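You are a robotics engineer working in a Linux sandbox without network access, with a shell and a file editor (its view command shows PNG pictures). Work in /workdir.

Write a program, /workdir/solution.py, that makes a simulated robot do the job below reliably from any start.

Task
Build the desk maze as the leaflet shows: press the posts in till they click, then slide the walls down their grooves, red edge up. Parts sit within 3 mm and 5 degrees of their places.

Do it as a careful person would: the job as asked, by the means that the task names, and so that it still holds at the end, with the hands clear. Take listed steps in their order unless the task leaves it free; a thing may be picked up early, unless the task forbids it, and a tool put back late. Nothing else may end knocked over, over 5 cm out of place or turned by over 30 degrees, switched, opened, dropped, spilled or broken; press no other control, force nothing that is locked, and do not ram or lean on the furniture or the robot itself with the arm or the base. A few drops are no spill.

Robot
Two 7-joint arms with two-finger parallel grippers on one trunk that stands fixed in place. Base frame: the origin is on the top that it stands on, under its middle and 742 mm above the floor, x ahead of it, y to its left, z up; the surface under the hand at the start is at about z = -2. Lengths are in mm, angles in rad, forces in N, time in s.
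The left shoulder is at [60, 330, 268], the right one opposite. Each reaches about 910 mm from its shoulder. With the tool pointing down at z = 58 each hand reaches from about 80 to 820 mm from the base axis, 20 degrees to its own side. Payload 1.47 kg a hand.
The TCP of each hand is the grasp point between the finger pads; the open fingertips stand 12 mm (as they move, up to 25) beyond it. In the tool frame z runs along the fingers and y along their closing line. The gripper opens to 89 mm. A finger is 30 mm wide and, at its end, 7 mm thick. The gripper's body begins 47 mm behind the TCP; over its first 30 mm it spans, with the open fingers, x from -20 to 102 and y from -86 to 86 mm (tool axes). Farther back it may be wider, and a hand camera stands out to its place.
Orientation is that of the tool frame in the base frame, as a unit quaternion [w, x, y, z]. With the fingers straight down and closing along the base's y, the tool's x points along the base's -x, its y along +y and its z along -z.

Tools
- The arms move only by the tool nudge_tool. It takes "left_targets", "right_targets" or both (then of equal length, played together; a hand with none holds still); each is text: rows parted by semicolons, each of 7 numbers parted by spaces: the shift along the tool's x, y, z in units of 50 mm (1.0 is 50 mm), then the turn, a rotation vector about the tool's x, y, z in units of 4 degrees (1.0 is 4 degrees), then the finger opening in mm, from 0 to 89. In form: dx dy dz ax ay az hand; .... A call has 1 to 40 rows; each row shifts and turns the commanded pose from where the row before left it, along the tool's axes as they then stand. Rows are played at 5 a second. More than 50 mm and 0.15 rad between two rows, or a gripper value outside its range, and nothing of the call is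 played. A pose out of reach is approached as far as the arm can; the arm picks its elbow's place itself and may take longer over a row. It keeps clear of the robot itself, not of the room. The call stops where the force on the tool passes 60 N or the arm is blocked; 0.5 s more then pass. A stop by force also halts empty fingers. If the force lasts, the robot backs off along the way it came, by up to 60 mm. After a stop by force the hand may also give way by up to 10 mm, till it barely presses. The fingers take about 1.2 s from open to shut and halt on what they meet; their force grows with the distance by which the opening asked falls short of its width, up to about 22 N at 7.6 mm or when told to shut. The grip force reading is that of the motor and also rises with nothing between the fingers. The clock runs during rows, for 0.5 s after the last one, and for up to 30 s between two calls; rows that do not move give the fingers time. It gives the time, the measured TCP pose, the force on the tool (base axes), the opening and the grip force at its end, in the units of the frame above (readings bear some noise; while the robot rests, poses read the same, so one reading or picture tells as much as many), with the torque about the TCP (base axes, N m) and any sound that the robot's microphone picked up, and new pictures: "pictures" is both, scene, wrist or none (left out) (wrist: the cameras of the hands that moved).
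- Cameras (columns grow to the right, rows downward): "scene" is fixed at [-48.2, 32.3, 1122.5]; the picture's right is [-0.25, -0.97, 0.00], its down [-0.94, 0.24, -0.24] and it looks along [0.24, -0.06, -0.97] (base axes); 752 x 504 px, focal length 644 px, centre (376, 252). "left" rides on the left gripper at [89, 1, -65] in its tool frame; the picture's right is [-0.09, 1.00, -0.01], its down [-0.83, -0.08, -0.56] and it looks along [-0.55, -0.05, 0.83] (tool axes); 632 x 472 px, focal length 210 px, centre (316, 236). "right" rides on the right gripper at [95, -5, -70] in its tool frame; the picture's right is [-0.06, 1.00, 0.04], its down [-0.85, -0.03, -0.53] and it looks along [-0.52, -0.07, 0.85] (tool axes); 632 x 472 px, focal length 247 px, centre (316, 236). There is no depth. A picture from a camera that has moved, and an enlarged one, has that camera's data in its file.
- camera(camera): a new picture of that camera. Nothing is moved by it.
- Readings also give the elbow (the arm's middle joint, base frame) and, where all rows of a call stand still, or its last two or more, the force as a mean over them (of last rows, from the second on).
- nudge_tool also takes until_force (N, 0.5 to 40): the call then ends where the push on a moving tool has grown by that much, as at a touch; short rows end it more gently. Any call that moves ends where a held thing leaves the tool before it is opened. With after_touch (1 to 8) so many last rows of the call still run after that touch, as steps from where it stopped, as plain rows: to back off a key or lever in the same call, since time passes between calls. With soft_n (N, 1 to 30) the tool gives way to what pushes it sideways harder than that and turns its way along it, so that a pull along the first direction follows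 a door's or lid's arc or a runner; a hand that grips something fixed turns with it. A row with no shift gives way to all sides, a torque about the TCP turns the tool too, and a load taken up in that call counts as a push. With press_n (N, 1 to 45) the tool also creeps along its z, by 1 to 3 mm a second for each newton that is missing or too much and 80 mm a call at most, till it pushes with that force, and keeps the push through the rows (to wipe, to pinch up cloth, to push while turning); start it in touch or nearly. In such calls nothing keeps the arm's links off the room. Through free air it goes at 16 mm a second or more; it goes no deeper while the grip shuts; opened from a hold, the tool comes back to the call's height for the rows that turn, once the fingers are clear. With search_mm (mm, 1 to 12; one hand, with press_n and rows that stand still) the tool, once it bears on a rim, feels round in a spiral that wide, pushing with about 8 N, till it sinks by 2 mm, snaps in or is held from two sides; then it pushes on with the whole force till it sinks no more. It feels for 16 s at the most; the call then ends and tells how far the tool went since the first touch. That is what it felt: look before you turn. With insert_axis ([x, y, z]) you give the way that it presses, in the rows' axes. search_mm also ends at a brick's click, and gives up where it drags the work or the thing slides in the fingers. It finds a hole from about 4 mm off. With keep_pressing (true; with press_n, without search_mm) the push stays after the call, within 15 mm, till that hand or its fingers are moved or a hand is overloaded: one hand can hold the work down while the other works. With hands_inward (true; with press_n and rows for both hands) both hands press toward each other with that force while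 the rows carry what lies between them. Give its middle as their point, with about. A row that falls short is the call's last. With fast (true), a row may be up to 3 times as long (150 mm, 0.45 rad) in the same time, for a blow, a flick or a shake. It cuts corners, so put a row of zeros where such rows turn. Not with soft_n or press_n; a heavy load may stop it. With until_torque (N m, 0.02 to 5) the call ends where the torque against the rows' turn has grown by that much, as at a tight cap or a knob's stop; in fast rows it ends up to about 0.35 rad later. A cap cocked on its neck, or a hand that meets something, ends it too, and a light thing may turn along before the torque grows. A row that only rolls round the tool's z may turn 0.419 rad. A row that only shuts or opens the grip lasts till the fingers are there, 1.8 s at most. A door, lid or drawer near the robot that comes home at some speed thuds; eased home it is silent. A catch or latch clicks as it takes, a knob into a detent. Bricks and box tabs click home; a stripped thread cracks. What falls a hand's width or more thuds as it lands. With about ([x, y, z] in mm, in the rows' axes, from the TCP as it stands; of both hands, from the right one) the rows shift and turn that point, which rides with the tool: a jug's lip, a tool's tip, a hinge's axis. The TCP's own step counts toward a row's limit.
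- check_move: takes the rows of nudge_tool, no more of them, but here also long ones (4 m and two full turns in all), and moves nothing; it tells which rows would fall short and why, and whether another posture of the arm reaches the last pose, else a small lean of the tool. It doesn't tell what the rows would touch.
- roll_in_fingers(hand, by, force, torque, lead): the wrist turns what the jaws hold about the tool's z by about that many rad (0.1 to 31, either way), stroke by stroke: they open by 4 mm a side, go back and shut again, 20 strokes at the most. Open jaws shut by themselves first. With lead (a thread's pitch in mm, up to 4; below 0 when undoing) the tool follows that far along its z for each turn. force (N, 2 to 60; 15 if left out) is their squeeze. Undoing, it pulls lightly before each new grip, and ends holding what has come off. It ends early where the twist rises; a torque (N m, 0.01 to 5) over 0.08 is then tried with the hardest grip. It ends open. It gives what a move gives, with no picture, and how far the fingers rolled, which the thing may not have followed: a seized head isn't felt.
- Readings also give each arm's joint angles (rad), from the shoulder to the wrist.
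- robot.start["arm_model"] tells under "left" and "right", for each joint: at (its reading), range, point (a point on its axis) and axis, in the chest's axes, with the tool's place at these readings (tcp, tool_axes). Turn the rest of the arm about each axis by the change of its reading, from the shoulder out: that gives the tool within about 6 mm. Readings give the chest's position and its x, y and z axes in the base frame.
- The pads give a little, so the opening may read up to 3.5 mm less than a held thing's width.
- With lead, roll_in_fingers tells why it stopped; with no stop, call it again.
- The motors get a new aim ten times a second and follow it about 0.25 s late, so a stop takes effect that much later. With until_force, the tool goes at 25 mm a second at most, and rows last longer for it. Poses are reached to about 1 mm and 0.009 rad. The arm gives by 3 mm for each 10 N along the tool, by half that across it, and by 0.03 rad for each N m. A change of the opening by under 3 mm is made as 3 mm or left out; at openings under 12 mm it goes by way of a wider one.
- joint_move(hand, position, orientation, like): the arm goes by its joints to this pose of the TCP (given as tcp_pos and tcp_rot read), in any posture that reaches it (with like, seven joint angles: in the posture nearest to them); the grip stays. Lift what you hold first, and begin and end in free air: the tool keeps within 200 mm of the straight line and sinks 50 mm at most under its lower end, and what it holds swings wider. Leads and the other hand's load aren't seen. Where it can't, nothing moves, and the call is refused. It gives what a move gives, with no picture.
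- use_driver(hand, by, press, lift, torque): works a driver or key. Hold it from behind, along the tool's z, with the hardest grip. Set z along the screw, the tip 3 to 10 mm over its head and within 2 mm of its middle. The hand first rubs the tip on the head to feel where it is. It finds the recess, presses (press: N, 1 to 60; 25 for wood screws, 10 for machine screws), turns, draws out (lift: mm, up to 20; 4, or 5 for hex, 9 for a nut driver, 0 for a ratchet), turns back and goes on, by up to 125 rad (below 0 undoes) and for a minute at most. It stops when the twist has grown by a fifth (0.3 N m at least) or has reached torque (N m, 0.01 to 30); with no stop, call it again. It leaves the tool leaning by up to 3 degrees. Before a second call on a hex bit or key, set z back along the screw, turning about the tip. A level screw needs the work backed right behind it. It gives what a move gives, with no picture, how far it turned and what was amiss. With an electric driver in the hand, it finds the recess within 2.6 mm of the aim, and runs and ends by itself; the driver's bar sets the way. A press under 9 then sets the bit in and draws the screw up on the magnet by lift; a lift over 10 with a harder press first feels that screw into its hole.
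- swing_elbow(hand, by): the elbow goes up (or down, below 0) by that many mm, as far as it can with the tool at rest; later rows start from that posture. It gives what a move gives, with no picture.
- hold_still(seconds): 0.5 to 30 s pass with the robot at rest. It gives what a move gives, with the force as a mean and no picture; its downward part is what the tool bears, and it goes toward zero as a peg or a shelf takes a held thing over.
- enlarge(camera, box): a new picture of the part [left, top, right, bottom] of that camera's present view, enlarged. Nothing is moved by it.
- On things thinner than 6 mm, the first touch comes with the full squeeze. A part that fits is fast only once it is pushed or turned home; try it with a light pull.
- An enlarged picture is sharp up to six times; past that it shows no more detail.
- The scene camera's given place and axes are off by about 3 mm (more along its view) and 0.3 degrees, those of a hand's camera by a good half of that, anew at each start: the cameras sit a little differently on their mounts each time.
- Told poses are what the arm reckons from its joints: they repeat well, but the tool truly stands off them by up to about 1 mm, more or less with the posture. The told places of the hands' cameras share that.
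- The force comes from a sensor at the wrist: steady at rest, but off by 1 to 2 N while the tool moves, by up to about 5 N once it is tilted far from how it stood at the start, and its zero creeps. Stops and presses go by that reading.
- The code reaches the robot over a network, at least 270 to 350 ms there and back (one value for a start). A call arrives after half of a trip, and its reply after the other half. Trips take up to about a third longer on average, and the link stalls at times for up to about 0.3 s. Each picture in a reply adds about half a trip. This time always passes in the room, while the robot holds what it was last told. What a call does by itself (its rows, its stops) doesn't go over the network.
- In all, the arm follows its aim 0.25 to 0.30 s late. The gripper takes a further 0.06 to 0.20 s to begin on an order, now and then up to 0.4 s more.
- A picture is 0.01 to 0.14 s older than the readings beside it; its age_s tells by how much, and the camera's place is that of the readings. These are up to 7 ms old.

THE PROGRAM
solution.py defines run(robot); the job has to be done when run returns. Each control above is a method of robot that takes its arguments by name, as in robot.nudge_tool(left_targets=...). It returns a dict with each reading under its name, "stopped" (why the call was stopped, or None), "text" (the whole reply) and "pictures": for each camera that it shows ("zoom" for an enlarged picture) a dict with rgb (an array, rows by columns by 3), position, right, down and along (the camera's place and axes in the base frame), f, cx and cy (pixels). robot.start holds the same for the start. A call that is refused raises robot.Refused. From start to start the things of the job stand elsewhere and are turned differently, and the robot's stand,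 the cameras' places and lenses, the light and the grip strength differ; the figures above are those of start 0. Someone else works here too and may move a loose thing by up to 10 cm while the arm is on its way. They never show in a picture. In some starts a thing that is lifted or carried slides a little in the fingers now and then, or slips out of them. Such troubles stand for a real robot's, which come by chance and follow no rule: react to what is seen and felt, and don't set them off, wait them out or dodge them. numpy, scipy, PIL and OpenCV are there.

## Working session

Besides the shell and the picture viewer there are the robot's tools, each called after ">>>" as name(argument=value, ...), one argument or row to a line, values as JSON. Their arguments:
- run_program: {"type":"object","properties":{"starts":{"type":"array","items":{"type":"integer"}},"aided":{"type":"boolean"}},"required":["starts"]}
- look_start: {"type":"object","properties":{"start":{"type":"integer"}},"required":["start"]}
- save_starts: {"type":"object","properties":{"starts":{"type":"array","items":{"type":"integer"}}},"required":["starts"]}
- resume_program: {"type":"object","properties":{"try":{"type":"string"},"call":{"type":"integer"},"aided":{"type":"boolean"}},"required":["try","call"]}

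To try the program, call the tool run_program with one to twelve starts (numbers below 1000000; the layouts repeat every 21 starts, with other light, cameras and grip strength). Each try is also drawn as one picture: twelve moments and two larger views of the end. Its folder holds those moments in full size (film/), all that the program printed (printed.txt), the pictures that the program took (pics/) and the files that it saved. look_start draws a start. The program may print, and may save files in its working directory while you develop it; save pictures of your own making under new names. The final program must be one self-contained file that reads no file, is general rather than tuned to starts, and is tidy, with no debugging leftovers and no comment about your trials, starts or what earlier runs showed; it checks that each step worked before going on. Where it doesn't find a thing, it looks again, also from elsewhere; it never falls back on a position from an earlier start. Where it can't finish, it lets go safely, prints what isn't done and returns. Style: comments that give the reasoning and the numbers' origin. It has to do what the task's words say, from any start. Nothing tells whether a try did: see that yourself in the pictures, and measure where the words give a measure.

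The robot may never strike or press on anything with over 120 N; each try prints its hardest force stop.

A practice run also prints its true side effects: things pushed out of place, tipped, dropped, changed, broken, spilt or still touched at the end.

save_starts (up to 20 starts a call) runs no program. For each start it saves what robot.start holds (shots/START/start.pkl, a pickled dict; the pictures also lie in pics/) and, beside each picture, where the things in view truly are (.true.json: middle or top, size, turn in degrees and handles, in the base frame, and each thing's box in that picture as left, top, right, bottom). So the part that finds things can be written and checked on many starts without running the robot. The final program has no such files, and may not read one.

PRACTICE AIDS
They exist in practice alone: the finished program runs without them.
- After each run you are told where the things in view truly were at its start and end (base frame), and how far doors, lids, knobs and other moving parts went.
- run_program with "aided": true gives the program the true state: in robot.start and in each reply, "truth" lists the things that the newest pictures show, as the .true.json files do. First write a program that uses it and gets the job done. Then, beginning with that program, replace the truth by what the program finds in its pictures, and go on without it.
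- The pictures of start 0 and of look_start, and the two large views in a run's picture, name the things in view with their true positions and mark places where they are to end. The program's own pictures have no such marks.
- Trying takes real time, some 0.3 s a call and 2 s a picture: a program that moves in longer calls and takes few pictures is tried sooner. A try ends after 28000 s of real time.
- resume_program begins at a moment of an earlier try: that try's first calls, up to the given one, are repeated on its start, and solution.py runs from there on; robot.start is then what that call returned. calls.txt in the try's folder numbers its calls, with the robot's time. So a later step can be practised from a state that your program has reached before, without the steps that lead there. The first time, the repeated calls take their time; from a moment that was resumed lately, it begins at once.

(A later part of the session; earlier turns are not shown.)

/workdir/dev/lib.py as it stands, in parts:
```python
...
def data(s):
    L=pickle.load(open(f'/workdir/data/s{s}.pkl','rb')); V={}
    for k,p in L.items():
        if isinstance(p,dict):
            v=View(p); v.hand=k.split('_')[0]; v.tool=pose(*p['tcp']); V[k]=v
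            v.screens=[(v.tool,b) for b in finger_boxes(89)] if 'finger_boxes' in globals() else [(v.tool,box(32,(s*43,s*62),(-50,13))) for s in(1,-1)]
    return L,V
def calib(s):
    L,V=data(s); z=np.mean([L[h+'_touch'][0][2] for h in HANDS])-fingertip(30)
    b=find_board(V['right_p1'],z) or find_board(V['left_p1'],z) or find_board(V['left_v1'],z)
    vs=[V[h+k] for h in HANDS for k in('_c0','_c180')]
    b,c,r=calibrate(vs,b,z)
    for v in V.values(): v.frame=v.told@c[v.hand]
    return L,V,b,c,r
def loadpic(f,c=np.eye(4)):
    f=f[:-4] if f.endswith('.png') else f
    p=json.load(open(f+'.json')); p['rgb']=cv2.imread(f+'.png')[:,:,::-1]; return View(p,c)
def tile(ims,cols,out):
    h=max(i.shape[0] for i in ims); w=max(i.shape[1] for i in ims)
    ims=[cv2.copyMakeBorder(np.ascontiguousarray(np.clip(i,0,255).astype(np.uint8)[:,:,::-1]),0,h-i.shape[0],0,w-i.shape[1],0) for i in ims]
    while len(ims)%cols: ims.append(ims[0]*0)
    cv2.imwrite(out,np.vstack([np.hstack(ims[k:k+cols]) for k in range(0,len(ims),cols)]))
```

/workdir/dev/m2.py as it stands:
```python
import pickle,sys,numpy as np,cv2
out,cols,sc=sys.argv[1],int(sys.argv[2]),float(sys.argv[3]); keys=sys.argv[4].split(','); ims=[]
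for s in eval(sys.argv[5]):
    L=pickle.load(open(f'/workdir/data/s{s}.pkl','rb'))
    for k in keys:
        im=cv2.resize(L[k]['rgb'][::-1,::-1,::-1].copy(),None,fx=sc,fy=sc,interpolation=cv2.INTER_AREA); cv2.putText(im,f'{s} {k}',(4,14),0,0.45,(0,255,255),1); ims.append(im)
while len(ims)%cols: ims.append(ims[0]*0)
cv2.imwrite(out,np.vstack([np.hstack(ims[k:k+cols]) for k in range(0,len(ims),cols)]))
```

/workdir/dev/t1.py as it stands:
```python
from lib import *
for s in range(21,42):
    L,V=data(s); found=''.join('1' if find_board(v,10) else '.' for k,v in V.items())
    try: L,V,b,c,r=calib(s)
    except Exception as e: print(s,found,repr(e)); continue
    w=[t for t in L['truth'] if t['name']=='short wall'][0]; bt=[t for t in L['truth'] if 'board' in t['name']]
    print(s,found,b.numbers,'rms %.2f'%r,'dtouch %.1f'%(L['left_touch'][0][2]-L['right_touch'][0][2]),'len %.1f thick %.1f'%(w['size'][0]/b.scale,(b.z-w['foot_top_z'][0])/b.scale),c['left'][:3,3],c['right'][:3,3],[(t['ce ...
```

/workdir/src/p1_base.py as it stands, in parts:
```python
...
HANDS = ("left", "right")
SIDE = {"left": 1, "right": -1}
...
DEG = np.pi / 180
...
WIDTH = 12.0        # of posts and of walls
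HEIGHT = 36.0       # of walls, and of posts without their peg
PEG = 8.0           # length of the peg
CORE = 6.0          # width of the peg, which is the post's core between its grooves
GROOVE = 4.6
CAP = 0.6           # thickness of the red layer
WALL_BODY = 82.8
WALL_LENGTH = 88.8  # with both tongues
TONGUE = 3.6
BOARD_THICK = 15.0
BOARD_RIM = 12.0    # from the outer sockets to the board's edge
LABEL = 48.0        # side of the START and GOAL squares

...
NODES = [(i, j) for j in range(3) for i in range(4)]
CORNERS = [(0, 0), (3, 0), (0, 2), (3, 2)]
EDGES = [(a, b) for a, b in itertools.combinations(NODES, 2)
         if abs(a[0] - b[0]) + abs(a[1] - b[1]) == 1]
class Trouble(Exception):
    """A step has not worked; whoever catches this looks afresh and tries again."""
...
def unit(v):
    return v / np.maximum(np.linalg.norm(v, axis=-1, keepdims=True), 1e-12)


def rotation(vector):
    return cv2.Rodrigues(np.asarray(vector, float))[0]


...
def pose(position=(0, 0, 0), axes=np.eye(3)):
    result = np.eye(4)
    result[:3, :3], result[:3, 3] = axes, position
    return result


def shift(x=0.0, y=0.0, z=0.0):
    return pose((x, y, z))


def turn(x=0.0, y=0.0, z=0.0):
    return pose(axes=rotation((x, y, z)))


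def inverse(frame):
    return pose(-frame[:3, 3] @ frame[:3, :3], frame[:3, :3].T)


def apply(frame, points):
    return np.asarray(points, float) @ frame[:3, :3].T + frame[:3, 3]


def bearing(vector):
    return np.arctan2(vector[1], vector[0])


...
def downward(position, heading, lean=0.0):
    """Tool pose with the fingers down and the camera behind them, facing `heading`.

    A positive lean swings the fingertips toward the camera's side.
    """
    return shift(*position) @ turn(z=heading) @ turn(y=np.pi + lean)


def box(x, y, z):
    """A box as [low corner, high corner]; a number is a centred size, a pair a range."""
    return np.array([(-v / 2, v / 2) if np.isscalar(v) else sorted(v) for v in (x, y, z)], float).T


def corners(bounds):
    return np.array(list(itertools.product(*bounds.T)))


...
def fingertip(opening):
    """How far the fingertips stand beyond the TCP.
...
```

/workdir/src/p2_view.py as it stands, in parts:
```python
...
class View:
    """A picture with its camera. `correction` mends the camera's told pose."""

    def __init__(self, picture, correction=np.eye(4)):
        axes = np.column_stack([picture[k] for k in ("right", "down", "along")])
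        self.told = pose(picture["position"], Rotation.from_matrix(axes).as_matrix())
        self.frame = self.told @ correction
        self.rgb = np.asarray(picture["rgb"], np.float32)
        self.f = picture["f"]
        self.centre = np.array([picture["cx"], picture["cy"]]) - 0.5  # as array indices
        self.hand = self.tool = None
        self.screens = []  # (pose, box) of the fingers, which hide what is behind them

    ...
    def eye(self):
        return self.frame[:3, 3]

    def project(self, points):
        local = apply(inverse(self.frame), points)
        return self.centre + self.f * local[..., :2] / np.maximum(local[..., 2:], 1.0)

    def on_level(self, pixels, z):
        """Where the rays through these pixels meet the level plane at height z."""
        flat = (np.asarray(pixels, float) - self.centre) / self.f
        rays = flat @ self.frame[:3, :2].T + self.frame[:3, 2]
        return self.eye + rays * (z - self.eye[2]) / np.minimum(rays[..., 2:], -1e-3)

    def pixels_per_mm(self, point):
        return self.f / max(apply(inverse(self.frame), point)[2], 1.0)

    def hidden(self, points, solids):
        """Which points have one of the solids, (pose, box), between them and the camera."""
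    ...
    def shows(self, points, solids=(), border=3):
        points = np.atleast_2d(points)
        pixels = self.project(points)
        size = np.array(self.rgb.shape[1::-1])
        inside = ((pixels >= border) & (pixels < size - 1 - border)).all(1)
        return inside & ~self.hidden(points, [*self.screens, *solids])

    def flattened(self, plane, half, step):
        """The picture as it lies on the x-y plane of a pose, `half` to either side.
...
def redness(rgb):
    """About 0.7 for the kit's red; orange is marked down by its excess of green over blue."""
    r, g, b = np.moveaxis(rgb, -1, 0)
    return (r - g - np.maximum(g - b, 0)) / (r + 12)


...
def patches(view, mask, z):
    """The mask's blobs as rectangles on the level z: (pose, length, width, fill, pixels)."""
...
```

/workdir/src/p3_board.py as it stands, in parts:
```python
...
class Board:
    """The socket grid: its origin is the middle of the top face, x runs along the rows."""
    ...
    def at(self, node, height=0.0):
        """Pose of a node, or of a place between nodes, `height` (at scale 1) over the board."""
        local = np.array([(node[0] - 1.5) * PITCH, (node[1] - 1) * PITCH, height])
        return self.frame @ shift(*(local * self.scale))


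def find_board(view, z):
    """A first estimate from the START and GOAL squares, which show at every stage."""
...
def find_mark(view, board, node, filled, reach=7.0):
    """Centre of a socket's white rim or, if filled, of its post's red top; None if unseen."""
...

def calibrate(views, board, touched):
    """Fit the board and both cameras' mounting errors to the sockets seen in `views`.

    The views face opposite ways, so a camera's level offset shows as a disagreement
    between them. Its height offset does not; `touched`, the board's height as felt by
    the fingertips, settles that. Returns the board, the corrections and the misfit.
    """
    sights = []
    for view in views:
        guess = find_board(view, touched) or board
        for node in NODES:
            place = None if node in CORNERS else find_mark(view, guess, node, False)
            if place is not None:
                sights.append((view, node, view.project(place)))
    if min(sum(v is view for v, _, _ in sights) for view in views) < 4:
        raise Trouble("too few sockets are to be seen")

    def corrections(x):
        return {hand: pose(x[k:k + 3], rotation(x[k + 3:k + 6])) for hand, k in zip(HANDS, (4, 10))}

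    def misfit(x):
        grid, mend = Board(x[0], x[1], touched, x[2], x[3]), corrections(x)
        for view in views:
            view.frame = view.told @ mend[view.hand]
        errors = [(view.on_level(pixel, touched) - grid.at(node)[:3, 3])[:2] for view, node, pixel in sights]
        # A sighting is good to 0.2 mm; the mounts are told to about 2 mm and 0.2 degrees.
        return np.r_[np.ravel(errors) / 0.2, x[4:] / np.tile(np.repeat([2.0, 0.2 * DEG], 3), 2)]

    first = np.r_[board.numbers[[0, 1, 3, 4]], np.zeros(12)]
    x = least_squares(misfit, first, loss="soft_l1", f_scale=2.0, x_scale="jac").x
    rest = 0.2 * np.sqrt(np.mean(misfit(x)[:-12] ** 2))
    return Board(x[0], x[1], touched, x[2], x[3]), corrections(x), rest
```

```bash
cd /workdir/dev; python3 - <<'E'
from lib import *
for s in (30,25,21):
  L,V=data(s); v=V['right_c180']; z=L['right_touch'][0][2]-fingertip(30); print(z)
  sm=cv2.GaussianBlur(v.rgb,(0,0),.8); P=[]
  for c in(greenness,yellowness):
    for f,a,b,fill,_ in patches(v,c(sm)>.25,z):
        if 25<b<a<80 and fill>.8: print(c.__name__,f[:3,3],bearing(f[:,0])/DEG,a,b,fill); P.append(f)
  print(apply(inverse(P[0]),P[1][:3,3]))
E
```

```text
10.628252268653423
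greenness [296.9  109.22  10.63] 96.84043979644775 64.14135143003587 63.773206441022204 0.9564702678840626
yellowness [421.48 -82.33  10.63] 96.5505428314209 63.73084222602945 63.003177278519686 0.9701286030773809
[-205.03 -100.88    0.  ]
17.128252268653423
greenness [287.8   74.42  17.13] 171.03626251220703 62.689619727189985 62.514475531633344 0.9615219929067229
yellowness [ 356.57 -144.06   17.13] 80.81095886230469 64.6927947301463 64.30453102775373 0.9631406882364314
[-101.96  205.1     0.  ]
14.728252268653424
greenness [292.75  74.44  14.73] 91.28788256645203 60.830258060085015 60.68584506570025 0.9507296557492214
yellowness [ 393.69 -117.68   14.73] 91.17466294765472 60.85689326277556 60.63934107771696 0.9644396062011794
[-194.34  -96.59    0.  ]
```

```bash
cd /workdir/dev; sed -i 's/^LABEL = 48.0/LABEL = 60.0/' ../src/p1_base.py; python3 t1.py
```

```text
21 1111111111.. [344.35 -23.39  15.08  -1.55   1.01] rms 0.44 dtouch 0.7 len 89.0 thick 16.9 [-0.57 -1.27  5.08] [ 1.56  0.57 -0.85] []
22 1111111111.. [358.5   -4.65  11.23  -1.68   0.97] rms 0.37 dtouch 0.2 len 89.3 thick 16.7 [-2.42 -1.03  1.72] [-0.27  0.49  0.23] []
23 1.11111111.. [353.54  59.38  10.63  -1.59   1.01] rms 0.24 dtouch -0.6 len 88.8 thick 16.4 [0.86 0.23 3.54] [ 0.47  2.19 -1.02] []
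24 1111111111.. [367.25  37.05  10.68  -1.7    0.93] rms 0.13 dtouch 0.3 len 88.2 thick 16.9 [-0.21 -0.75  0.37] [ 2.01  1.29 -0.09] []
25 .111111111.. [322.44 -35.83  17.43  -1.73   1.07] rms 0.41 dtouch 0.6 len 88.1 thick 16.3 [ 0.78 -2.32  1.43] [1.29 0.83 0.09] []
26 .111111111.. [326.4  -30.11   9.28  -1.75   0.95] rms 0.23 dtouch -0.7 len 88.9 thick 16.2 [-0.9   0.52  3.17] [ 1.6  -0.21 -1.69] []
27 1111111111.. [352.96  37.73  14.68  -1.67   0.98] rms 0.21 dtouch 0.3 len 89.6 thick 17.0 [-0.35  0.12  0.63] [0.14 2.01 0.32] []
28 1111111111.. [352.94 125.03  12.73  -1.4    1.03] rms 0.14 dtouch 0.4 len 88.7 thick 16.3 [-1.44 -2.55  2.87] [ 1.8   0.73 -1.61] []
29 1.11111111.. [356.48 101.64   8.73  -1.53   0.98] rms 0.25 dtouch 0.4 len 88.0 thick 17.1 [-2.53  1.03  2.18] [ 2.27  0.75 -0.93] []
30 1111111111.. [359.41  12.95  10.83  -1.46   1.06] rms 0.37 dtouch 0.4 len 88.3 thick 15.8 [1.49 0.44 3.45] [ 0.3   0.91 -0.39] []
31 1111111111.. [306.33 -45.47   9.33  -1.75   1.03] rms 0.36 dtouch 0.2 len 89.4 thick 15.9 [ 0.85 -0.18  0.03] [-2.12  1.06  2.63] []
32 1111111111.. [340.24  33.07   7.78  -1.7    0.96] rms 0.21 dtouch -0.1 len 88.9 thick 17.5 [ 1.3  -0.64  3.26] [-0.6   0.53 -2.38] []
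33 1111111111.. [326.99  19.33  10.28  -1.5    1.05] rms 0.29 dtouch 0.5 len 88.5 thick 16.4 [ 0.24 -0.42  1.96] [-0.02  2.24  0.63] []
34 1111111111.. [ 322.25 -107.65    9.98   -1.67    1.07] rms 0.27 dtouch -1.3 len 88.5 thick 16.7 [-0.88  0.65 -0.64] [0.58 0.66 2.13] []
35 1111111111.. [318.17  69.77   8.83  -1.39   1.05] rms 0.45 dtouch -0.6 len 89.0 thick 16.1 [-0.45  0.82  0.9 ] [-0.35 -0.78  2.88] []
36 1.11.111.1.. [334.44 200.35  -3.42  -1.61   1.  ] rms 0.06 dtouch 0.1 len 84.7 thick 4.6 [-2.16 -5.02 -0.98] [ 0.86 -4.94 -0.45] []
37 1.11111111.. [358.37  93.82  11.93  -1.53   0.96] rms 0.13 dtouch -0.2 len 89.2 thick 16.5 [-0.76 -2.1  -2.15] [1.2  2.35 3.28] []
38 1111111111.. [342.17 -61.99   8.13  -1.74   0.94] rms 0.05 dtouch 0.0 len 89.7 thick 17.2 [ 0.43 -2.06  2.79] [ 0.61  1.31 -2.82] []
39 1111111111.. [368.54  35.01  10.13  -1.59   1.03] rms 0.10 dtouch 0.2 len 88.6 thick 16.7 [-0.03  0.9  -1.16] [2.24 1.7  2.35] []
40 1111111111.. [321.94  58.23  10.78  -1.47   1.08] rms 0.28 dtouch -0.3 len 88.9 thick 16.5 [-0.45 -0.62  3.99] [ 1.89  1.06 -3.52] []
41 1.11111111.. [335.14  41.29  10.13  -1.44   0.98] rms 0.30 dtouch 0.0 len 89.0 thick 16.5 [ 2.86 -0.29  5.5 ] [ 0.04  1.41 -0.63] []
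```

```bash
cd /workdir/dev; python3 - <<'E'
s=open('../src/p1_base.py').read().replace('- 30.3','- 29.9').replace('BOARD_THICK = 15.0','BOARD_THICK = 16.0'); open('../src/p1_base.py','w').write(s)
s=open('../src/p2_view.py').read()
s=s.replace('''    """A picture with its camera. `correction` mends the camera's told pose."""

    def __init__(self, picture, correction=np.eye(4)):''','''    """A picture with its camera. `offset` and `mount` mend the camera's told pose."""

    def __init__(self, picture, offset=np.eye(4), mount=np.eye(4)):''').replace("self.told @ correction","offset @ self.told @ mount")
open('../src/p2_view.py','w').write(s)
s=open('../src/p3_board.py').read()
s=s[:s.index('def calibrate')]+'''def calibrate(views, board, touched):
    """Fit the board, the cameras' mounting errors and the arms' offsets to the sockets.

    Each hand's views face opposite ways, so a level error of its camera's mount shows
    as a disagreement between them. A height error does not; `touched`, the board's
    height as felt by each hand, settles that. What the two arms still disagree by is
    split between them. Returns the board and, for each hand, (offset, mount).
    """
    z = np.mean(list(touched.values()))
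    sights = []
    for view in views:
        guess = find_board(view, z) or board
        places = [(node, find_mark(view, guess, node, False)) for node in SOCKETS]
        seen = [(view, node, view.project(place)) for node, place in places if place is not None]
        if len(seen) < 4:
            raise Trouble("too few sockets are to be seen")
        sights += seen

    def corrections(x):
        middle = shift(x[0], x[1], z)
        return {hand: (middle @ shift(*(SIDE[hand] * x[16:18]), z - touched[hand])
                       @ turn(z=SIDE[hand] * x[18]) @ inverse(middle),
                       pose(x[k:k + 3], rotation(x[k + 3:k + 6])))
                for hand, k in zip(HANDS, (4, 10))}

    # The mounts are told to about 2 mm and 0.2 degrees, the arms to 1 mm; a sighting is good to 0.1 mm.
    spread = np.r_[np.tile(np.repeat([2.0, 0.2 * DEG], 3), 2), 1.0, 1.0, 0.2 * DEG]

    def misfit(x):
        grid, mend = Board(x[0], x[1], z, x[2], x[3]), corrections(x)
        for view in views:
            view.frame = mend[view.hand][0] @ view.told @ mend[view.hand][1]
        errors = [(view.on_level(pixel, z) - grid.at(node)[:3, 3])[:2] for view, node, pixel in sights]
        return np.r_[np.ravel(errors) / 0.1, x[4:] / spread]

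    first = np.r_[board.numbers[[0, 1, 3, 4]], np.zeros(len(spread))]
    x = least_squares(misfit, first, loss="soft_l1", f_scale=2.0, x_scale="jac").x
    calibrate.rms = 0.1*np.sqrt(np.mean(misfit(x)[:-len(spread)]**2))
    if np.median(np.abs(misfit(x))) > 4:
        raise Trouble("the views of the board disagree")
    return Board(x[0], x[1], z, x[2], x[3]), corrections(x)


'''
open('../src/p3_board.py','w').write(s)
s=open('../src/p1_base.py').read().replace("EDGES = [","SOCKETS = [node for node in NODES if node not in CORNERS]\nEDGES = ["); open('../src/p1_base.py','w').write(s)
s=open('lib.py').read()
s=s.replace("""    b,c,r=calibrate(vs,b,z)
    for v in V.values(): v.frame=v.told@c[v.hand]""","""    b,c=calibrate(vs,b,{h:L[h+'_touch'][0][2]-fingertip(30) if s!=36 else 7.5 for h in HANDS}); r=getattr(calibrate,'rms',0)
    for v in V.values(): v.frame=c[v.hand][0]@v.told@c[v.hand][1]""").replace("return View(p,c)","return View(p,np.eye(4),c)")
open('lib.py','w').write(s)
s=open('t1.py').read().replace("c['left'][:3,3],c['right'][:3,3]","c['left'][1][:3,3],c['right'][1][:3,3],apply(c['left'][0],b.frame[:3,3])-b.frame[:3,3]");open('t1.py','w').write(s)
E
python3 t1.py
```

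```text
21 1111111111.. [344.32 -23.68  14.68  -1.55   1.02] rms 0.04 dtouch 0.7 len 88.1 thick 16.3 [-0.23 -0.26  2.66] [ 1.49  0.45 -2.34] [-0.5   0.33 -0.35] []
22 1111111111.. [358.5   -4.53  10.83  -1.68   0.98] rms 0.07 dtouch 0.2 len 88.8 thick 16.1 [-3.25 -1.23  0.76] [-0.3   0.65 -0.76] [-0.15 -0.49 -0.1 ] []
23 1.11111111.. [353.5   59.58  10.23  -1.59   1.02] rms 0.06 dtouch -0.6 len 88.5 thick 16.0 [ 0.99 -0.07  3.49] [ 0.39  2.64 -1.85] [0.28 0.17 0.3 ] []
24 1111111111.. [367.28  37.12  10.28  -1.7    0.93] rms 0.05 dtouch 0.3 len 88.0 thick 16.4 [-0.15 -0.71  0.05] [ 2.01  0.93 -0.05] [ 0.12 -0.11 -0.15] []
25 .111111111.. [322.27 -36.01  17.03  -1.73   1.07] rms 0.07 dtouch 0.6 len 87.7 thick 15.9 [ 0.57 -1.77  0.82] [ 1.62  0.33 -0.65] [-0.58 -0.2  -0.3 ] []
26 .111111111.. [326.26 -30.2    8.88  -1.75   0.95] rms 0.05 dtouch -0.7 len 88.5 thick 15.7 [-0.66 -0.17  2.92] [ 1.47  0.35 -2.39] [ 0.33 -0.22  0.35] []
27 1111111111.. [352.92  37.81  14.28  -1.67   0.98] rms 0.04 dtouch 0.3 len 89.4 thick 16.5 [-0.54  0.45  0.35] [0.25 1.66 0.33] [-0.22 -0.14 -0.15] []
28 1111111111.. [352.88 125.58  12.33  -1.4    1.03] rms 0.05 dtouch 0.4 len 88.3 thick 15.8 [-1.46 -2.25  1.81] [ 1.86  0.44 -1.91] [-0.13 -0.23 -0.2 ] []
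29 1.11111111.. [356.46 101.9    8.33  -1.53   0.98] rms 0.05 dtouch 0.4 len 87.8 thick 16.7 [-2.58  1.74  1.41] [ 2.23  0.12 -0.56] [-0.23 -0.44 -0.2 ] []
30 1111111111.. [359.33  13.    10.43  -1.46   1.07] rms 0.07 dtouch 0.4 len 87.8 thick 15.3 [1.38 0.71 2.4 ] [ 0.31  0.84 -1.06] [-0.47 -0.2  -0.2 ] []
31 1111111111.. [306.   -45.73   8.93  -1.75   1.03] rms 0.06 dtouch 0.2 len 88.9 thick 15.4 [ 0.81 -0.15 -0.41] [-1.96  1.59  1.16] [-0.42 -0.38 -0.1 ] []
32 1111111111.. [340.14  33.19   7.38  -1.7    0.96] rms 0.05 dtouch -0.1 len 88.5 thick 17.1 [ 1.45 -1.08  2.81] [-0.57  0.94 -2.97] [0.24 0.2  0.05] []
33 1111111111.. [326.82  19.42   9.88  -1.5    1.06] rms 0.09 dtouch 0.5 len 88.0 thick 16.0 [0.31 0.14 0.73] [0.13 2.12 0.29] [ 0.11 -0.38 -0.25] []
34 1111111111.. [ 322.15 -107.88    9.58   -1.67    1.08] rms 0.09 dtouch -1.3 len 88.2 thick 16.3 [-1.02  0.63 -0.67] [0.4  0.89 1.81] [0.22 0.38 0.65] []
35 1111111111.. [317.79  70.35   8.43  -1.39   1.05] rms 0.08 dtouch -0.6 len 88.2 thick 15.6 [-0.76 -0.38 -0.05] [-0.05  0.59  0.63] [0.61 0.72 0.3 ] []
36 1.11.111.1.. [335.47 192.22   7.5   -1.61   0.96] rms 0.06 dtouch 0.1 len 88.3 thick 16.1 [-2.12 -2.09 -0.5 ] [ 0.46 -1.69 -0.16] [0.29 0.07 0.  ] []
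37 1.11111111.. [358.35  94.06  11.53  -1.53   0.97] rms 0.04 dtouch -0.2 len 88.9 thick 16.1 [-0.82 -2.01 -2.51] [1.31 2.45 3.13] [ 0.18 -0.17  0.1 ] []
38 1111111111.. [342.15 -62.09   7.73  -1.74   0.94] rms 0.04 dtouch 0.0 len 89.6 thick 16.8 [ 0.37 -2.05  2.73] [ 0.68  1.17 -2.84] [-0.08  0.05  0.  ] []
39 1111111111.. [368.54  35.     9.73  -1.59   1.03] rms 0.09 dtouch 0.2 len 88.6 thick 16.3 [-0.11  0.83 -0.9 ] [2.32 1.41 2.83] [ 0.01 -0.06 -0.1 ] []
40 1111111111.. [321.9   58.34  10.38  -1.47   1.08] rms 0.05 dtouch -0.3 len 88.7 thick 16.1 [-0.66 -0.94  3.77] [ 2.14  1.24 -3.28] [ 0.36 -0.26  0.15] []
41 1.11111111.. [334.89  41.64   9.73  -1.43   0.99] rms 0.05 dtouch 0.0 len 88.1 thick 15.9 [2.94 0.17 3.23] [ 0.46  1.49 -2.11] [ 0.27 -0.37  0.  ] []
```

```bash
cd /workdir; python3 dev/m2.py view/a.png 3 0.8 right_leaf,right_p1,right_c0 "[24,34]"
```

```text
(no output)
```

View /workdir/view/a.png

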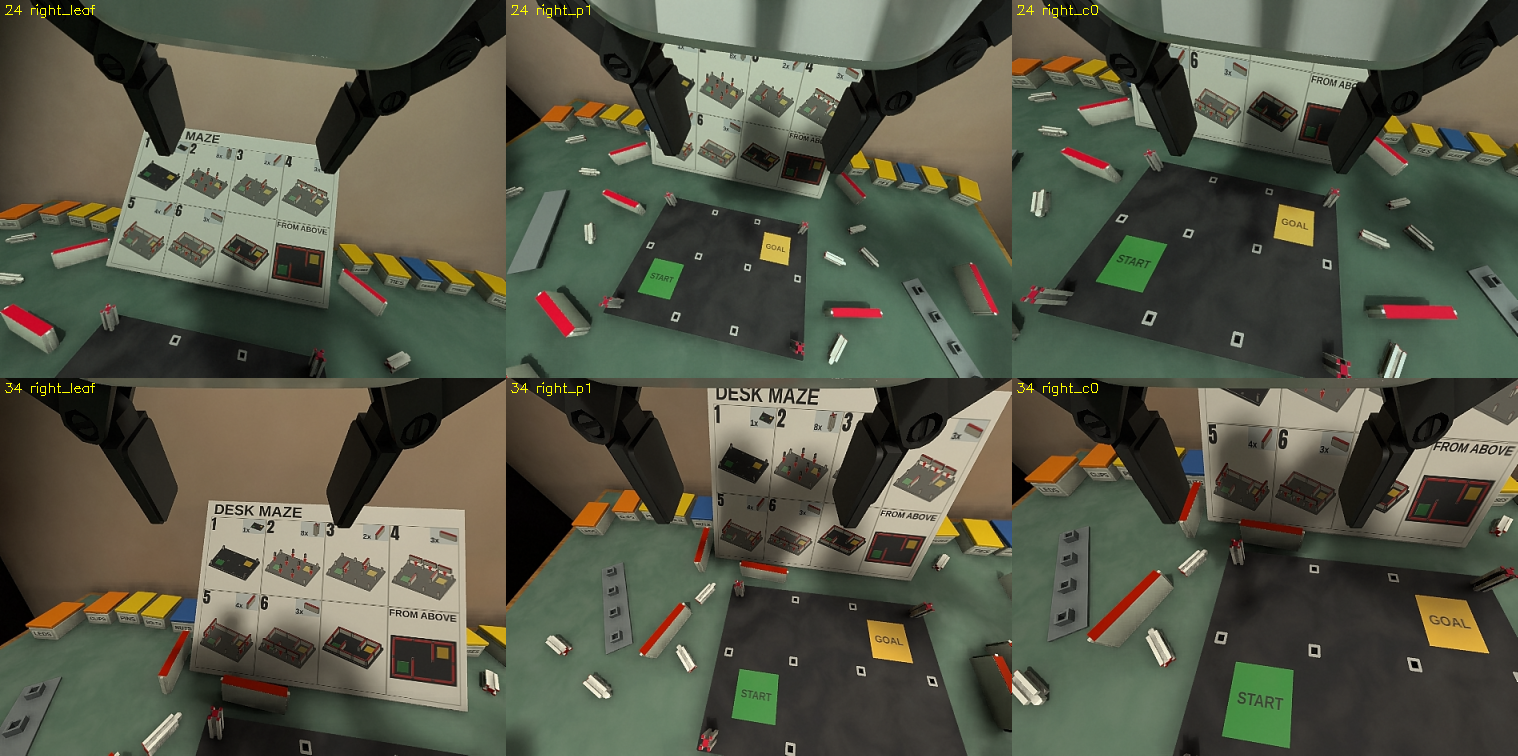

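```bash
cd /workdir/dev; cat >> lib.py <<'E'
def rayv(v,uv):
    f=(np.array(uv,float)-v.centre)/v.f; return unit(v.frame[:3,:2]@f+v.frame[:3,2])
def tri(*obs):
    A=np.zeros((3,3));b=np.zeros(3)
    for v,uv in obs:
        d=rayv(v,uv);M=np.eye(3)-np.outer(d,d);A+=M;b+=M@v.eye
    return np.linalg.solve(A,b)
E
python3 - <<'E'
from lib import *
un=lambda x,y:(631.5-(x%506)/.8,471.5-(y%378)/.8)
for s,a,c in((34,[(190,668),(467,711),(464,510),(209,501)],[(715,557),(912,580)]),(24,[(106,265),(328,307),(341,148),(146,127)],[(652,163),(820,197)])):
    L,V,b,_,_=calib(s)
    def f(x):
        F=shift(*x[:3])@turn(z=x[3])@turn(x=x[4]); P=apply(F,[[-x[5]/2,0,0],[x[5]/2,0,0],[x[5]/2,x[6],0],[-x[5]/2,x[6],0]])
        return np.r_[(V['right_leaf'].project(P)-[un(*p) for p in a]).ravel(),(V['right_p1'].project(P[:2])-[un(*p) for p in c]).ravel()]
    r=least_squares(f,[550,0,0,-1.57,1,400,280]); print(s,r.x,np.degrees(r.x[4]),np.abs(r.fun).max(),b.numbers,b.table)
# gripper outline
ims=[]
for n,T in(('005',downward([350,-100,150],np.pi)@turn(x=np.pi/2)),('007',downward([350,-100,150],np.pi/2)@turn(z=np.pi/2)@turn(x=np.pi/2)),('010',downward([350,-100,150],np.pi/2)@turn(z=np.pi/2)@turn(x=np.pi/2))):
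    v=loadpic(f'../runs/008_start9/pics/{n}_zoom'); im,_=v.flattened(T@shift(0,-100),(130,140),0.5); im=np.ascontiguousarray(255*(im/255)**.6)
    for k in range(-120,121,20): cv2.line(im,(260+2*k,0),(260+2*k,560),(0,255,255) if k%100==0 else (0,130,130),1)
    for k in range(-240,41,20): cv2.line(im,(0,480+2*k),(520,480+2*k),(0,255,255) if k%100==0 else (0,130,130),1)
    ims.append(im)
L,V,b,_,_=calib(25)
for k,T in(('right_v1',shift(0,0,120)@turn(x=-np.pi/2)),('right_c180',shift(0,0,120)@turn(z=np.pi/2)@turn(x=-np.pi/2))):
    im,_=V[k].flattened(T,(130,140),0.5); im=np.ascontiguousarray(255*(im/255)**.6)
    for k in range(-120,121,20): cv2.line(im,(260+2*k,0),(260+2*k,560),(0,255,255) if k%100==0 else (0,130,130),1)
    for k in range(0,261,20): cv2.line(im,(0,520-2*k),(520,520-2*k),(0,255,255) if k%100==0 else (0,130,130),1)
    ims.append(im)
v=loadpic(f'../runs/008_start9/pics/004_left'); im,_=v.flattened(shift(160,-270,260)@turn(x=-np.pi/2),(260,280),1); im=np.ascontiguousarray(im)
for k in range(0,561,100): cv2.line(im,(k,0),(k,560),(0,255,255),1); cv2.line(im,(0,540-k),(520,540-k),(0,255,255),1)
ims.append(im)
tile(ims,3,'../view/a.png')
un=lambda x,y:(631.5-(x%569)/.9,471.5-(y%425)/.9)
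print('box',tri((V['left_v2'],un(127,163)),(V['left_v1'],un(646,248))),V['left_v1'].on_level(un(660,272),b.table),V['left_v1'].on_level(un(718,247),b.table))
print('back edge',V['right_v2'].on_level([un(1625,175),un(1700,290)],b.table),V['left_v2'].on_level([un(2,322),un(470,405)],b.table))
E
```

```text
34 [ 517.19 -105.3   -16.93   -1.69    1.05  427.11  304.28] 60.20057502656879 1.4036142018258317 [ 322.15 -107.88    9.58   -1.67    1.08] -7.646064308760234
24 [563.81  42.35  -7.13  -1.7    1.05 429.1  301.96] 59.89406915014122 2.581942480661496 [367.28  37.12  10.28  -1.7    0.93] -4.631030950361071
box [663.08 142.96  -9.18] [610.8  191.09  -0.12] [528.03 144.19  -0.12]
back edge [[ 654.33 -270.28   -0.12]
 [ 671.97 -474.44   -0.12]] [[703.12 496.28  -0.12]
 [  2.99 617.93  -0.12]]
```

View /workdir/view/a.png

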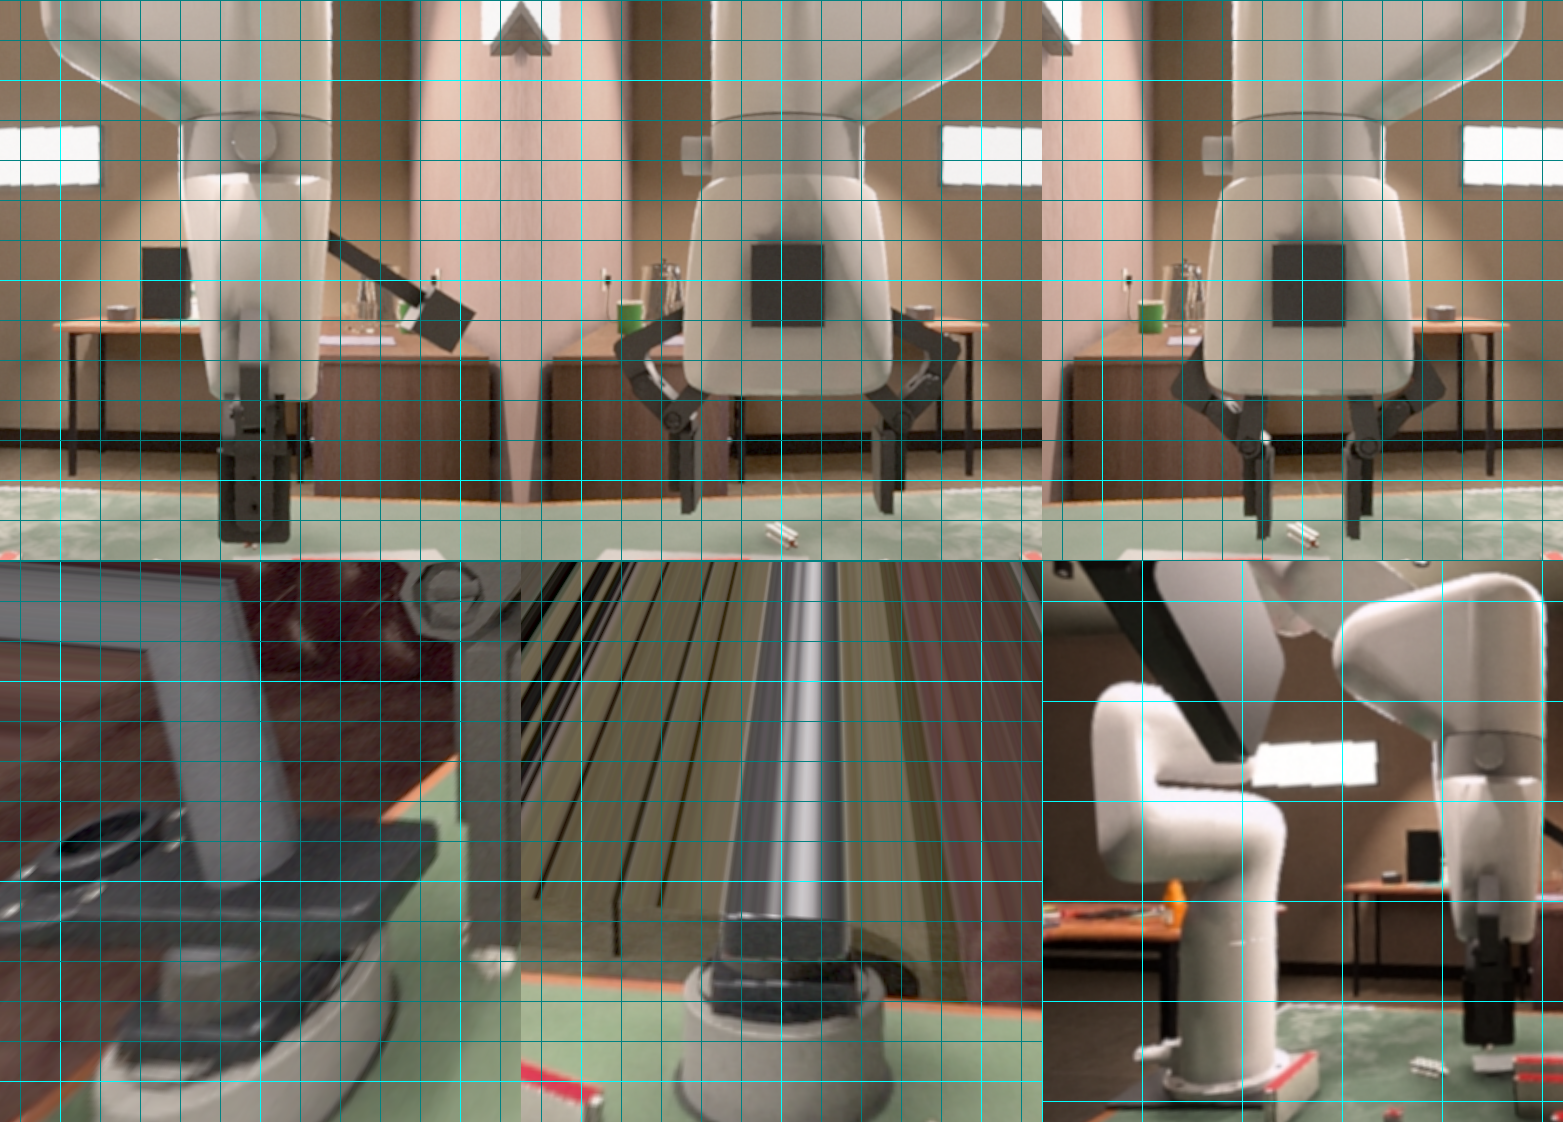

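```bash
cd /workdir; sed -i 's/^WALL_BODY = 82.8/WALL_BODY = 82.4/; s/^WALL_LENGTH = 88.8/WALL_LENGTH = 88.4/' src/p1_base.py; cat > src/p4_parts.py <<'E'
# -------------------------------------------------------------------------- the parts

class Shape:
    """A part as white and red boxes, with points along their edges for fitting.

    The origin is the middle of the part's body and z points to its red face.
    """

    def __init__(self, kind, white, red, scale, spacing):
        self.kind = kind
        self.boxes = [scale * b for b in (*white, *red)]
        self.bounds = np.array([np.min(self.boxes, (0, 1)), np.max(self.boxes, (0, 1))])
        rows = []
        for k, bounds in enumerate(self.boxes):
            for along, a, b in itertools.product(range(3), (0, 1), (0, 1)):
                u, v = (along + 1) % 3, (along + 2) % 3
                low, high = bounds[:, along]
                gap = spacing / 2 if high - low < 15 else spacing  # short edges fix the ends
                count = int((high - low) / gap) if high - low > 1 else 0
                for t in (np.arange(count) + 1) / (count + 1):
                    point = np.zeros(3)
                    point[[along, u, v]] = low + t * (high - low), bounds[a, u], bounds[b, v]
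                    faces = (2 * a - 1) * np.eye(3)[u], (2 * b - 1) * np.eye(3)[v]
                    rows.append((point, np.eye(3)[along], faces, k >= len(white)))
        self.points, self.tangents, self.faces, self.red = (np.array(c) for c in zip(*rows))

    def outline(self, view, frame, solids=()):
        """The edge points that bound the part's boxes in this view, with their outward normals."""
        sight = apply(inverse(frame), view.eye) - self.points
        facing = np.einsum("nkd,nd->nk", self.faces, sight) > 0
        chosen = np.flatnonzero(facing[:, 0] != facing[:, 1])
        own = [(frame, b) for b in self.boxes]
        chosen = chosen[view.shows(apply(frame, self.points[chosen]), [*own, *solids], border=6)]
        points = self.points[chosen]
        out = unit(np.cross(self.tangents[chosen], sight[chosen]))
        out *= np.sign(np.sum(out * self.faces[chosen].sum(1), 1))[:, None]
        # An edge with more of the part's own white behind it has no contrast to rely on.
        beyond = apply(frame, points + 0.4 * out - 100 * unit(sight[chosen]))
        keep = self.red[chosen] | ~view.hidden(beyond, own)
        chosen, points, out = chosen[keep], points[keep], out[keep]
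        pixels = view.project(apply(frame, points))
        run = unit(view.project(apply(frame, points + 0.1 * self.tangents[chosen])) - pixels)
        away = view.project(apply(frame, points + 0.1 * out)) - pixels
        return points, unit(away - run * np.sum(away * run, 1, keepdims=True)), self.red[chosen]


def post_shape(scale):
    top, half = HEIGHT / 2, WIDTH / 2
    signs = list(itertools.product((-1, 1), repeat=2))
    ribs = [box((a * GROOVE / 2, a * half), (b * GROOVE / 2, b * half), (-top, top - CAP)) for a, b in signs]
    # The peg's last 2.5 mm taper to half its width.
    core = [box(CORE, CORE, (2.5 - top - PEG, top - CAP)), box(CORE / 2, CORE / 2, (-top - PEG, 0.9 - top - PEG))]
    caps = [box((a * CORE / 2, a * half), (b * CORE / 2, b * half), (top - CAP, top)) for a, b in signs]
    return Shape("post", ribs + core, caps + [box(CORE, CORE, (top - CAP, top))], scale, 1.2)


def wall_shape(scale):
    top = HEIGHT / 2
    white = [box(WALL_BODY, WIDTH, (-top, top - CAP)), box(WALL_LENGTH, TONGUE, (-top, top - CAP))]
    return Shape("wall", white, [box(WALL_BODY, WIDTH, (top - CAP, top))], scale, 2.0)


def nudged(frame, axes, change):
    """`frame` shifted along and turned about `axes` by the six numbers of `change`."""
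    return pose(frame[:3, 3] + axes @ change[:3], rotation(axes @ change[3:]) @ frame[:3, :3])


def fit_part(view, shape, guess, axes, spread, solids=(), red_only=False):
    """Lay a part's outline on the picture's edges.

    `spread` says how far the part may be from `guess` along and about `axes`. A grid
    search over that range is followed by least squares on the edges found nearby.
    Returns the pose and the share of the outline that has an edge under it.
    """
    density = view.pixels_per_mm(guess[:3, 3])
    spread = np.asarray(spread, float)
    # White parts stand out best in the red channel, as the mat is green and the board black.
    layers = np.log(view.rgb[..., 0] + 8), 2 * np.clip(redness(view.rgb), 0.1, 0.9)

    def contrast(blurred, pixels, normals, red, gap):
        sides = []
        for spot in (pixels - gap * normals, pixels + gap * normals):
            white_value, red_value = (cv2.remap(layer, spot.astype(np.float32), None, cv2.INTER_LINEAR,
                                                borderMode=cv2.BORDER_REPLICATE) for layer in blurred)
            sides.append(np.where(red, red_value, white_value))
        return sides[0] - sides[1]

    def outline(frame):
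        points, normals, red = shape.outline(view, frame, solids)
        return (points[red], normals[red], red[red]) if red_only else (points, normals, red)

    points, normals, red = outline(guess)
    if len(points) < 15:
        return guess, 0.0
    grain = np.repeat([0.9, 1.2 / np.abs(shape.bounds).max()], 3)  # moves an edge by about 1 mm
    grid = np.array(list(itertools.product(*(g * np.arange(-(s // g), s // g + 1) for s, g in zip(spread, grain)))))
    blurred = [cv2.GaussianBlur(layer, (0, 0), max(0.3 * density, 0.7)) for layer in layers]
    pixels = np.array([view.project(apply(nudged(guess, axes, g), points)) for g in grid])
    score = np.tanh(contrast(blurred, pixels, normals, red, max(0.6 * density, 1)) / 0.4).mean(1)
    change = grid[np.argmax(score - 0.02 * np.sum((grid / spread) ** 2, 1))]

    blurred = [cv2.GaussianBlur(layer, (0, 0), 0.9) for layer in layers]
    for reach in (1.6, 1.2, 0.8, 0.6, 0.6):
        frame = nudged(guess, axes, change)
        points, normals, red = outline(frame)
        if len(points) < 15:
            return guess, 0.0
        pixels = view.project(apply(frame, points))
        offsets = np.linspace(-1, 1, 41) * max(reach * density, 2)
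        slope = contrast(blurred, pixels + offsets[:, None, None] * normals, normals, red, 1.5)
        crest = np.maximum(slope - 0.75 * slope.max(0), 1e-9)
        found = offsets @ crest / crest.sum(0)
        good = (slope.max(0) > 0.07) & (np.abs(found) < 0.85 * offsets[-1])

        def misfit(x):
            moved = view.project(apply(nudged(guess, axes, x), points)) - pixels
            across = (np.sum(moved * normals, 1) - found)[good] / density / 0.15
            return np.r_[np.sign(across) * np.sqrt(np.log1p(across ** 2)), 2 * x / spread]

        change = least_squares(misfit, change, x_scale=spread, max_nfev=15).x
    close = good & (np.abs(found) < max(0.4 * density, 1))
    return nudged(guess, axes, change), close.mean()


def spot_walls(view, level, scale):
    """Poses of walls that stand on `level`, found by their red tops."""
    red = redness(cv2.GaussianBlur(view.rgb, (0, 0), 0.6))
    found = []
    for frame, length, width, fill, colours in patches(view, red > 0.4, level + HEIGHT * scale):
        if (abs(length / scale - WALL_BODY) < 9 and 7 < width / scale < 19 and fill > 0.6
                and np.median(redness(colours)) > 0.5):
            found.append(frame @ shift(z=-HEIGHT / 2 * scale))
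    return found


def spot_bars(view, centre, half, length, width):
    """Bright bars of this size on the level of `centre`: [(pose, contrast)], x along the bar.

    A bar counts by the least of its contrasts to the strips along both sides and
    across both ends, so longer or broader white things do not answer.
    """
    step = 1.5
    image, to_base = view.flattened(shift(*centre), half, step)
    image = np.log(image[..., 0] + 8) - 3 * np.maximum(redness(image) - 0.3, 0) * 0
    size = int((length / 2 + 16) / step)
    y, x = np.mgrid[-size:size + 1, -size:size + 1] * step
    angles = np.arange(18) * 10 * DEG
    scores = []
    for angle in angles:
        along, across = x * np.cos(angle) + y * np.sin(angle), y * np.cos(angle) - x * np.sin(angle)

        def mean(a0, a1, c0, c1, layer=image):
            area = ((along >= a0) & (along <= a1) & (across >= c0) & (across <= c1)).astype(np.float32)
            return cv2.filter2D(layer, -1, area / area.sum(), borderType=cv2.BORDER_REPLICATE)

        a, c = length / 2, width / 2
        inside = np.minimum(mean(2 - a, 0, 1 - c, c - 1), mean(0, a - 2, 1 - c, c - 1))
        around = np.sort([mean(-a, a, c + 5, c + 10), mean(-a, a, -c - 10, -c - 5),
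                          mean(a + 8, a + 14, -c, c), mean(-a - 14, -a - 8, -c, c)], 0)
        scores.append(inside - 0.6 * around[3] - 0.4 * around[2])
    best, which = np.max(scores, 0), np.argmax(scores, 0)
    tops = (best == ndimage.maximum_filter(best, int(length / 2 / step) | 1)) & (best > 0.2)
    return [(pose(to_base((c, r))) @ turn(z=angles[which[r, c]]), best[r, c]) for r, c in np.argwhere(tops)]


E
cat > dev/t2.py <<'E'
from lib import *
import collections
# statistics of the bar detector and wall detector against the truth
rows=[];ims=[]
for s in range(21,42):
    L,V,b,c,r=calib(s); T=L['truth']
    W=np.array([t['centre'] for t in T if t['name']=='short wall']); P=np.array([t['centre'] for t in T if t['name']=='grooved post'])
    hitw=np.zeros(len(W),int); fw=[]; bestp=np.zeros(len(P)); C=[]
    for k in('left_v2','left_v1','right_v2','right_v1','right_p1','left_c180'):
        v=V[k]
        for f in spot_walls(v,b.table,b.scale):
            d=np.linalg.norm(W[:,:2]-f[:2,3],axis=1)
            if d.min()<8: hitw[d<8]+=1
            else: fw.append((k,f[:2,3].round()))
        t=time.time()
        cen=v.eye+unit(v.frame[:3,2]*[1,1,0])*150; cen[2]=b.table+7
        for f,sc in spot_bars(v,cen,400,38*b.scale,12*b.scale):
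            if not v.shows(apply(f,corners(box(60,30,0)))).all(): continue
            d=np.linalg.norm(P[:,:2]-f[:2,3],axis=1)
            if d.min()<12: bestp[d<12]=max(bestp[d.argmin()],sc)
            im,_=v.flattened(f,(36,21),1.0)
            col=im[17:26,20:53].reshape(-1,3).mean(0)
            rows.append((s,k,f[:2,3],sc,d.min()<12,col,im,apply(inverse(b.frame),f[:3,3])))
    print(s,hitw,fw,bestp,round(time.time()-t,2))
pickle.dump(rows,open('/tmp/rows.pkl','wb'))
E
cd dev; python3 t2.py
```

```text
21 [5 4 3 4 6 2 3 5 1 1 4 5] [('right_v2', array([550., 292.]))] [0.71 0.93 0.7  0.77] 1.43
22 [5 4 4 5 1 1 3 5 4 3 3 2] [] [0.62 0.65 0.56 0.68] 1.47
23 [1 4 2 5 4 5 4 1 1 2 4 6] [] [0.78 0.89 0.73 0.82] 1.47
24 [2 4 3 5 3 5 1 3 5 2 6 3] [] [0.91 0.88 0.   0.87 0.96] 1.44
25 [3 3 1 3 5 2 6 2 3 6 1 1] [('right_v2', array([ 72., 174.]))] [0.67 0.62 0.69 0.63] 1.57
26 [3 5 5 5 1 2 2 4 2 1 4 3] [] [0.74 0.71 0.6  0.54] 1.37
27 [5 3 3 2 2 2 2 1 5 4 2 3] [] [0.67 0.82 0.81 0.98 0.87 0.93] 1.48
28 [4 4 3 3 5 6 1 2 1 2 3 1] [] [0.77 0.57 0.7  0.98 0.69 0.5  0.68] 1.48
29 [3 2 3 3 5 3 3 6 0 5 2 5] [] [0.97 1.07 0.75 1.02 0.99] 1.42
30 [6 4 3 4 5 5 1 5 4 5 3 3] [] [0.74 0.77 0.65 0.74 0.79 0.74 0.79] 1.38
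31 [2 2 4 3 2 4 4 1 4 5 3 2] [('right_v2', array([957.,  32.]))] [0.76 0.98 0.87 0.93] 1.38
32 [4 3 3 6 3 4 2 5 1 3 2 1] [] [0.84 0.83 0.89 0.89 0.8 ] 1.31
33 [4 6 2 4 2 3 2 5 5 1 3 5] [('left_v1', array([ 979., -537.]))] [0.94 0.89 0.92 0.87] 1.5
34 [3 2 4 2 2 1 6 1 5 3 2 1] [] [0.77 0.78 0.78 0.74] 1.52
35 [4 4 2 5 1 4 3 1 2 3 2 5] [('left_v2', array([484., -43.])), ('left_v2', array([ 271., -205.])), ('left_v2', array([ 203., -332.])), ('left_v1', array([ 200., -332.])), ('left_v1', array([ 314., -445.]))] [0.83 0.84 0.96 0.84 0.87 0.92] 1.42
36 [5 2 5 1 3 1 4 1 4 1 5 0] [('right_v2', array([378., 464.])), ('right_v1', array([564., 505.])), ('right_v1', array([380., 468.]))] [0.86 0.   0.68 0.86 0.73 0.62 0.83 0.66] 1.36
37 [1 4 1 6 1 6 3 4 1 2 4 4] [] [0.79 0.81 0.75 0.91 0.95 0.85 0.86] 1.36
38 [2 4 5 4 5 1 3 3 3 4 2 3] [] [0.91 0.86 0.78 0.84 0.85] 1.41
39 [2 2 1 3 2 0 4 1 4 1 2 2] [] [0.82 0.89 0.84 0.87] 1.53
40 [5 6 2 5 4 3 1 2 4 5 3 3] [] [0.99 0.67 0.92 1.01 0.98 1.02 0.9 ] 1.5
41 [1 1 3 2 3 5 1 2 3 1 3 4] [('left_v1', array([ 480., -433.]))] [0.59 0.68 0.78 0.78 0.84] 1.5
```

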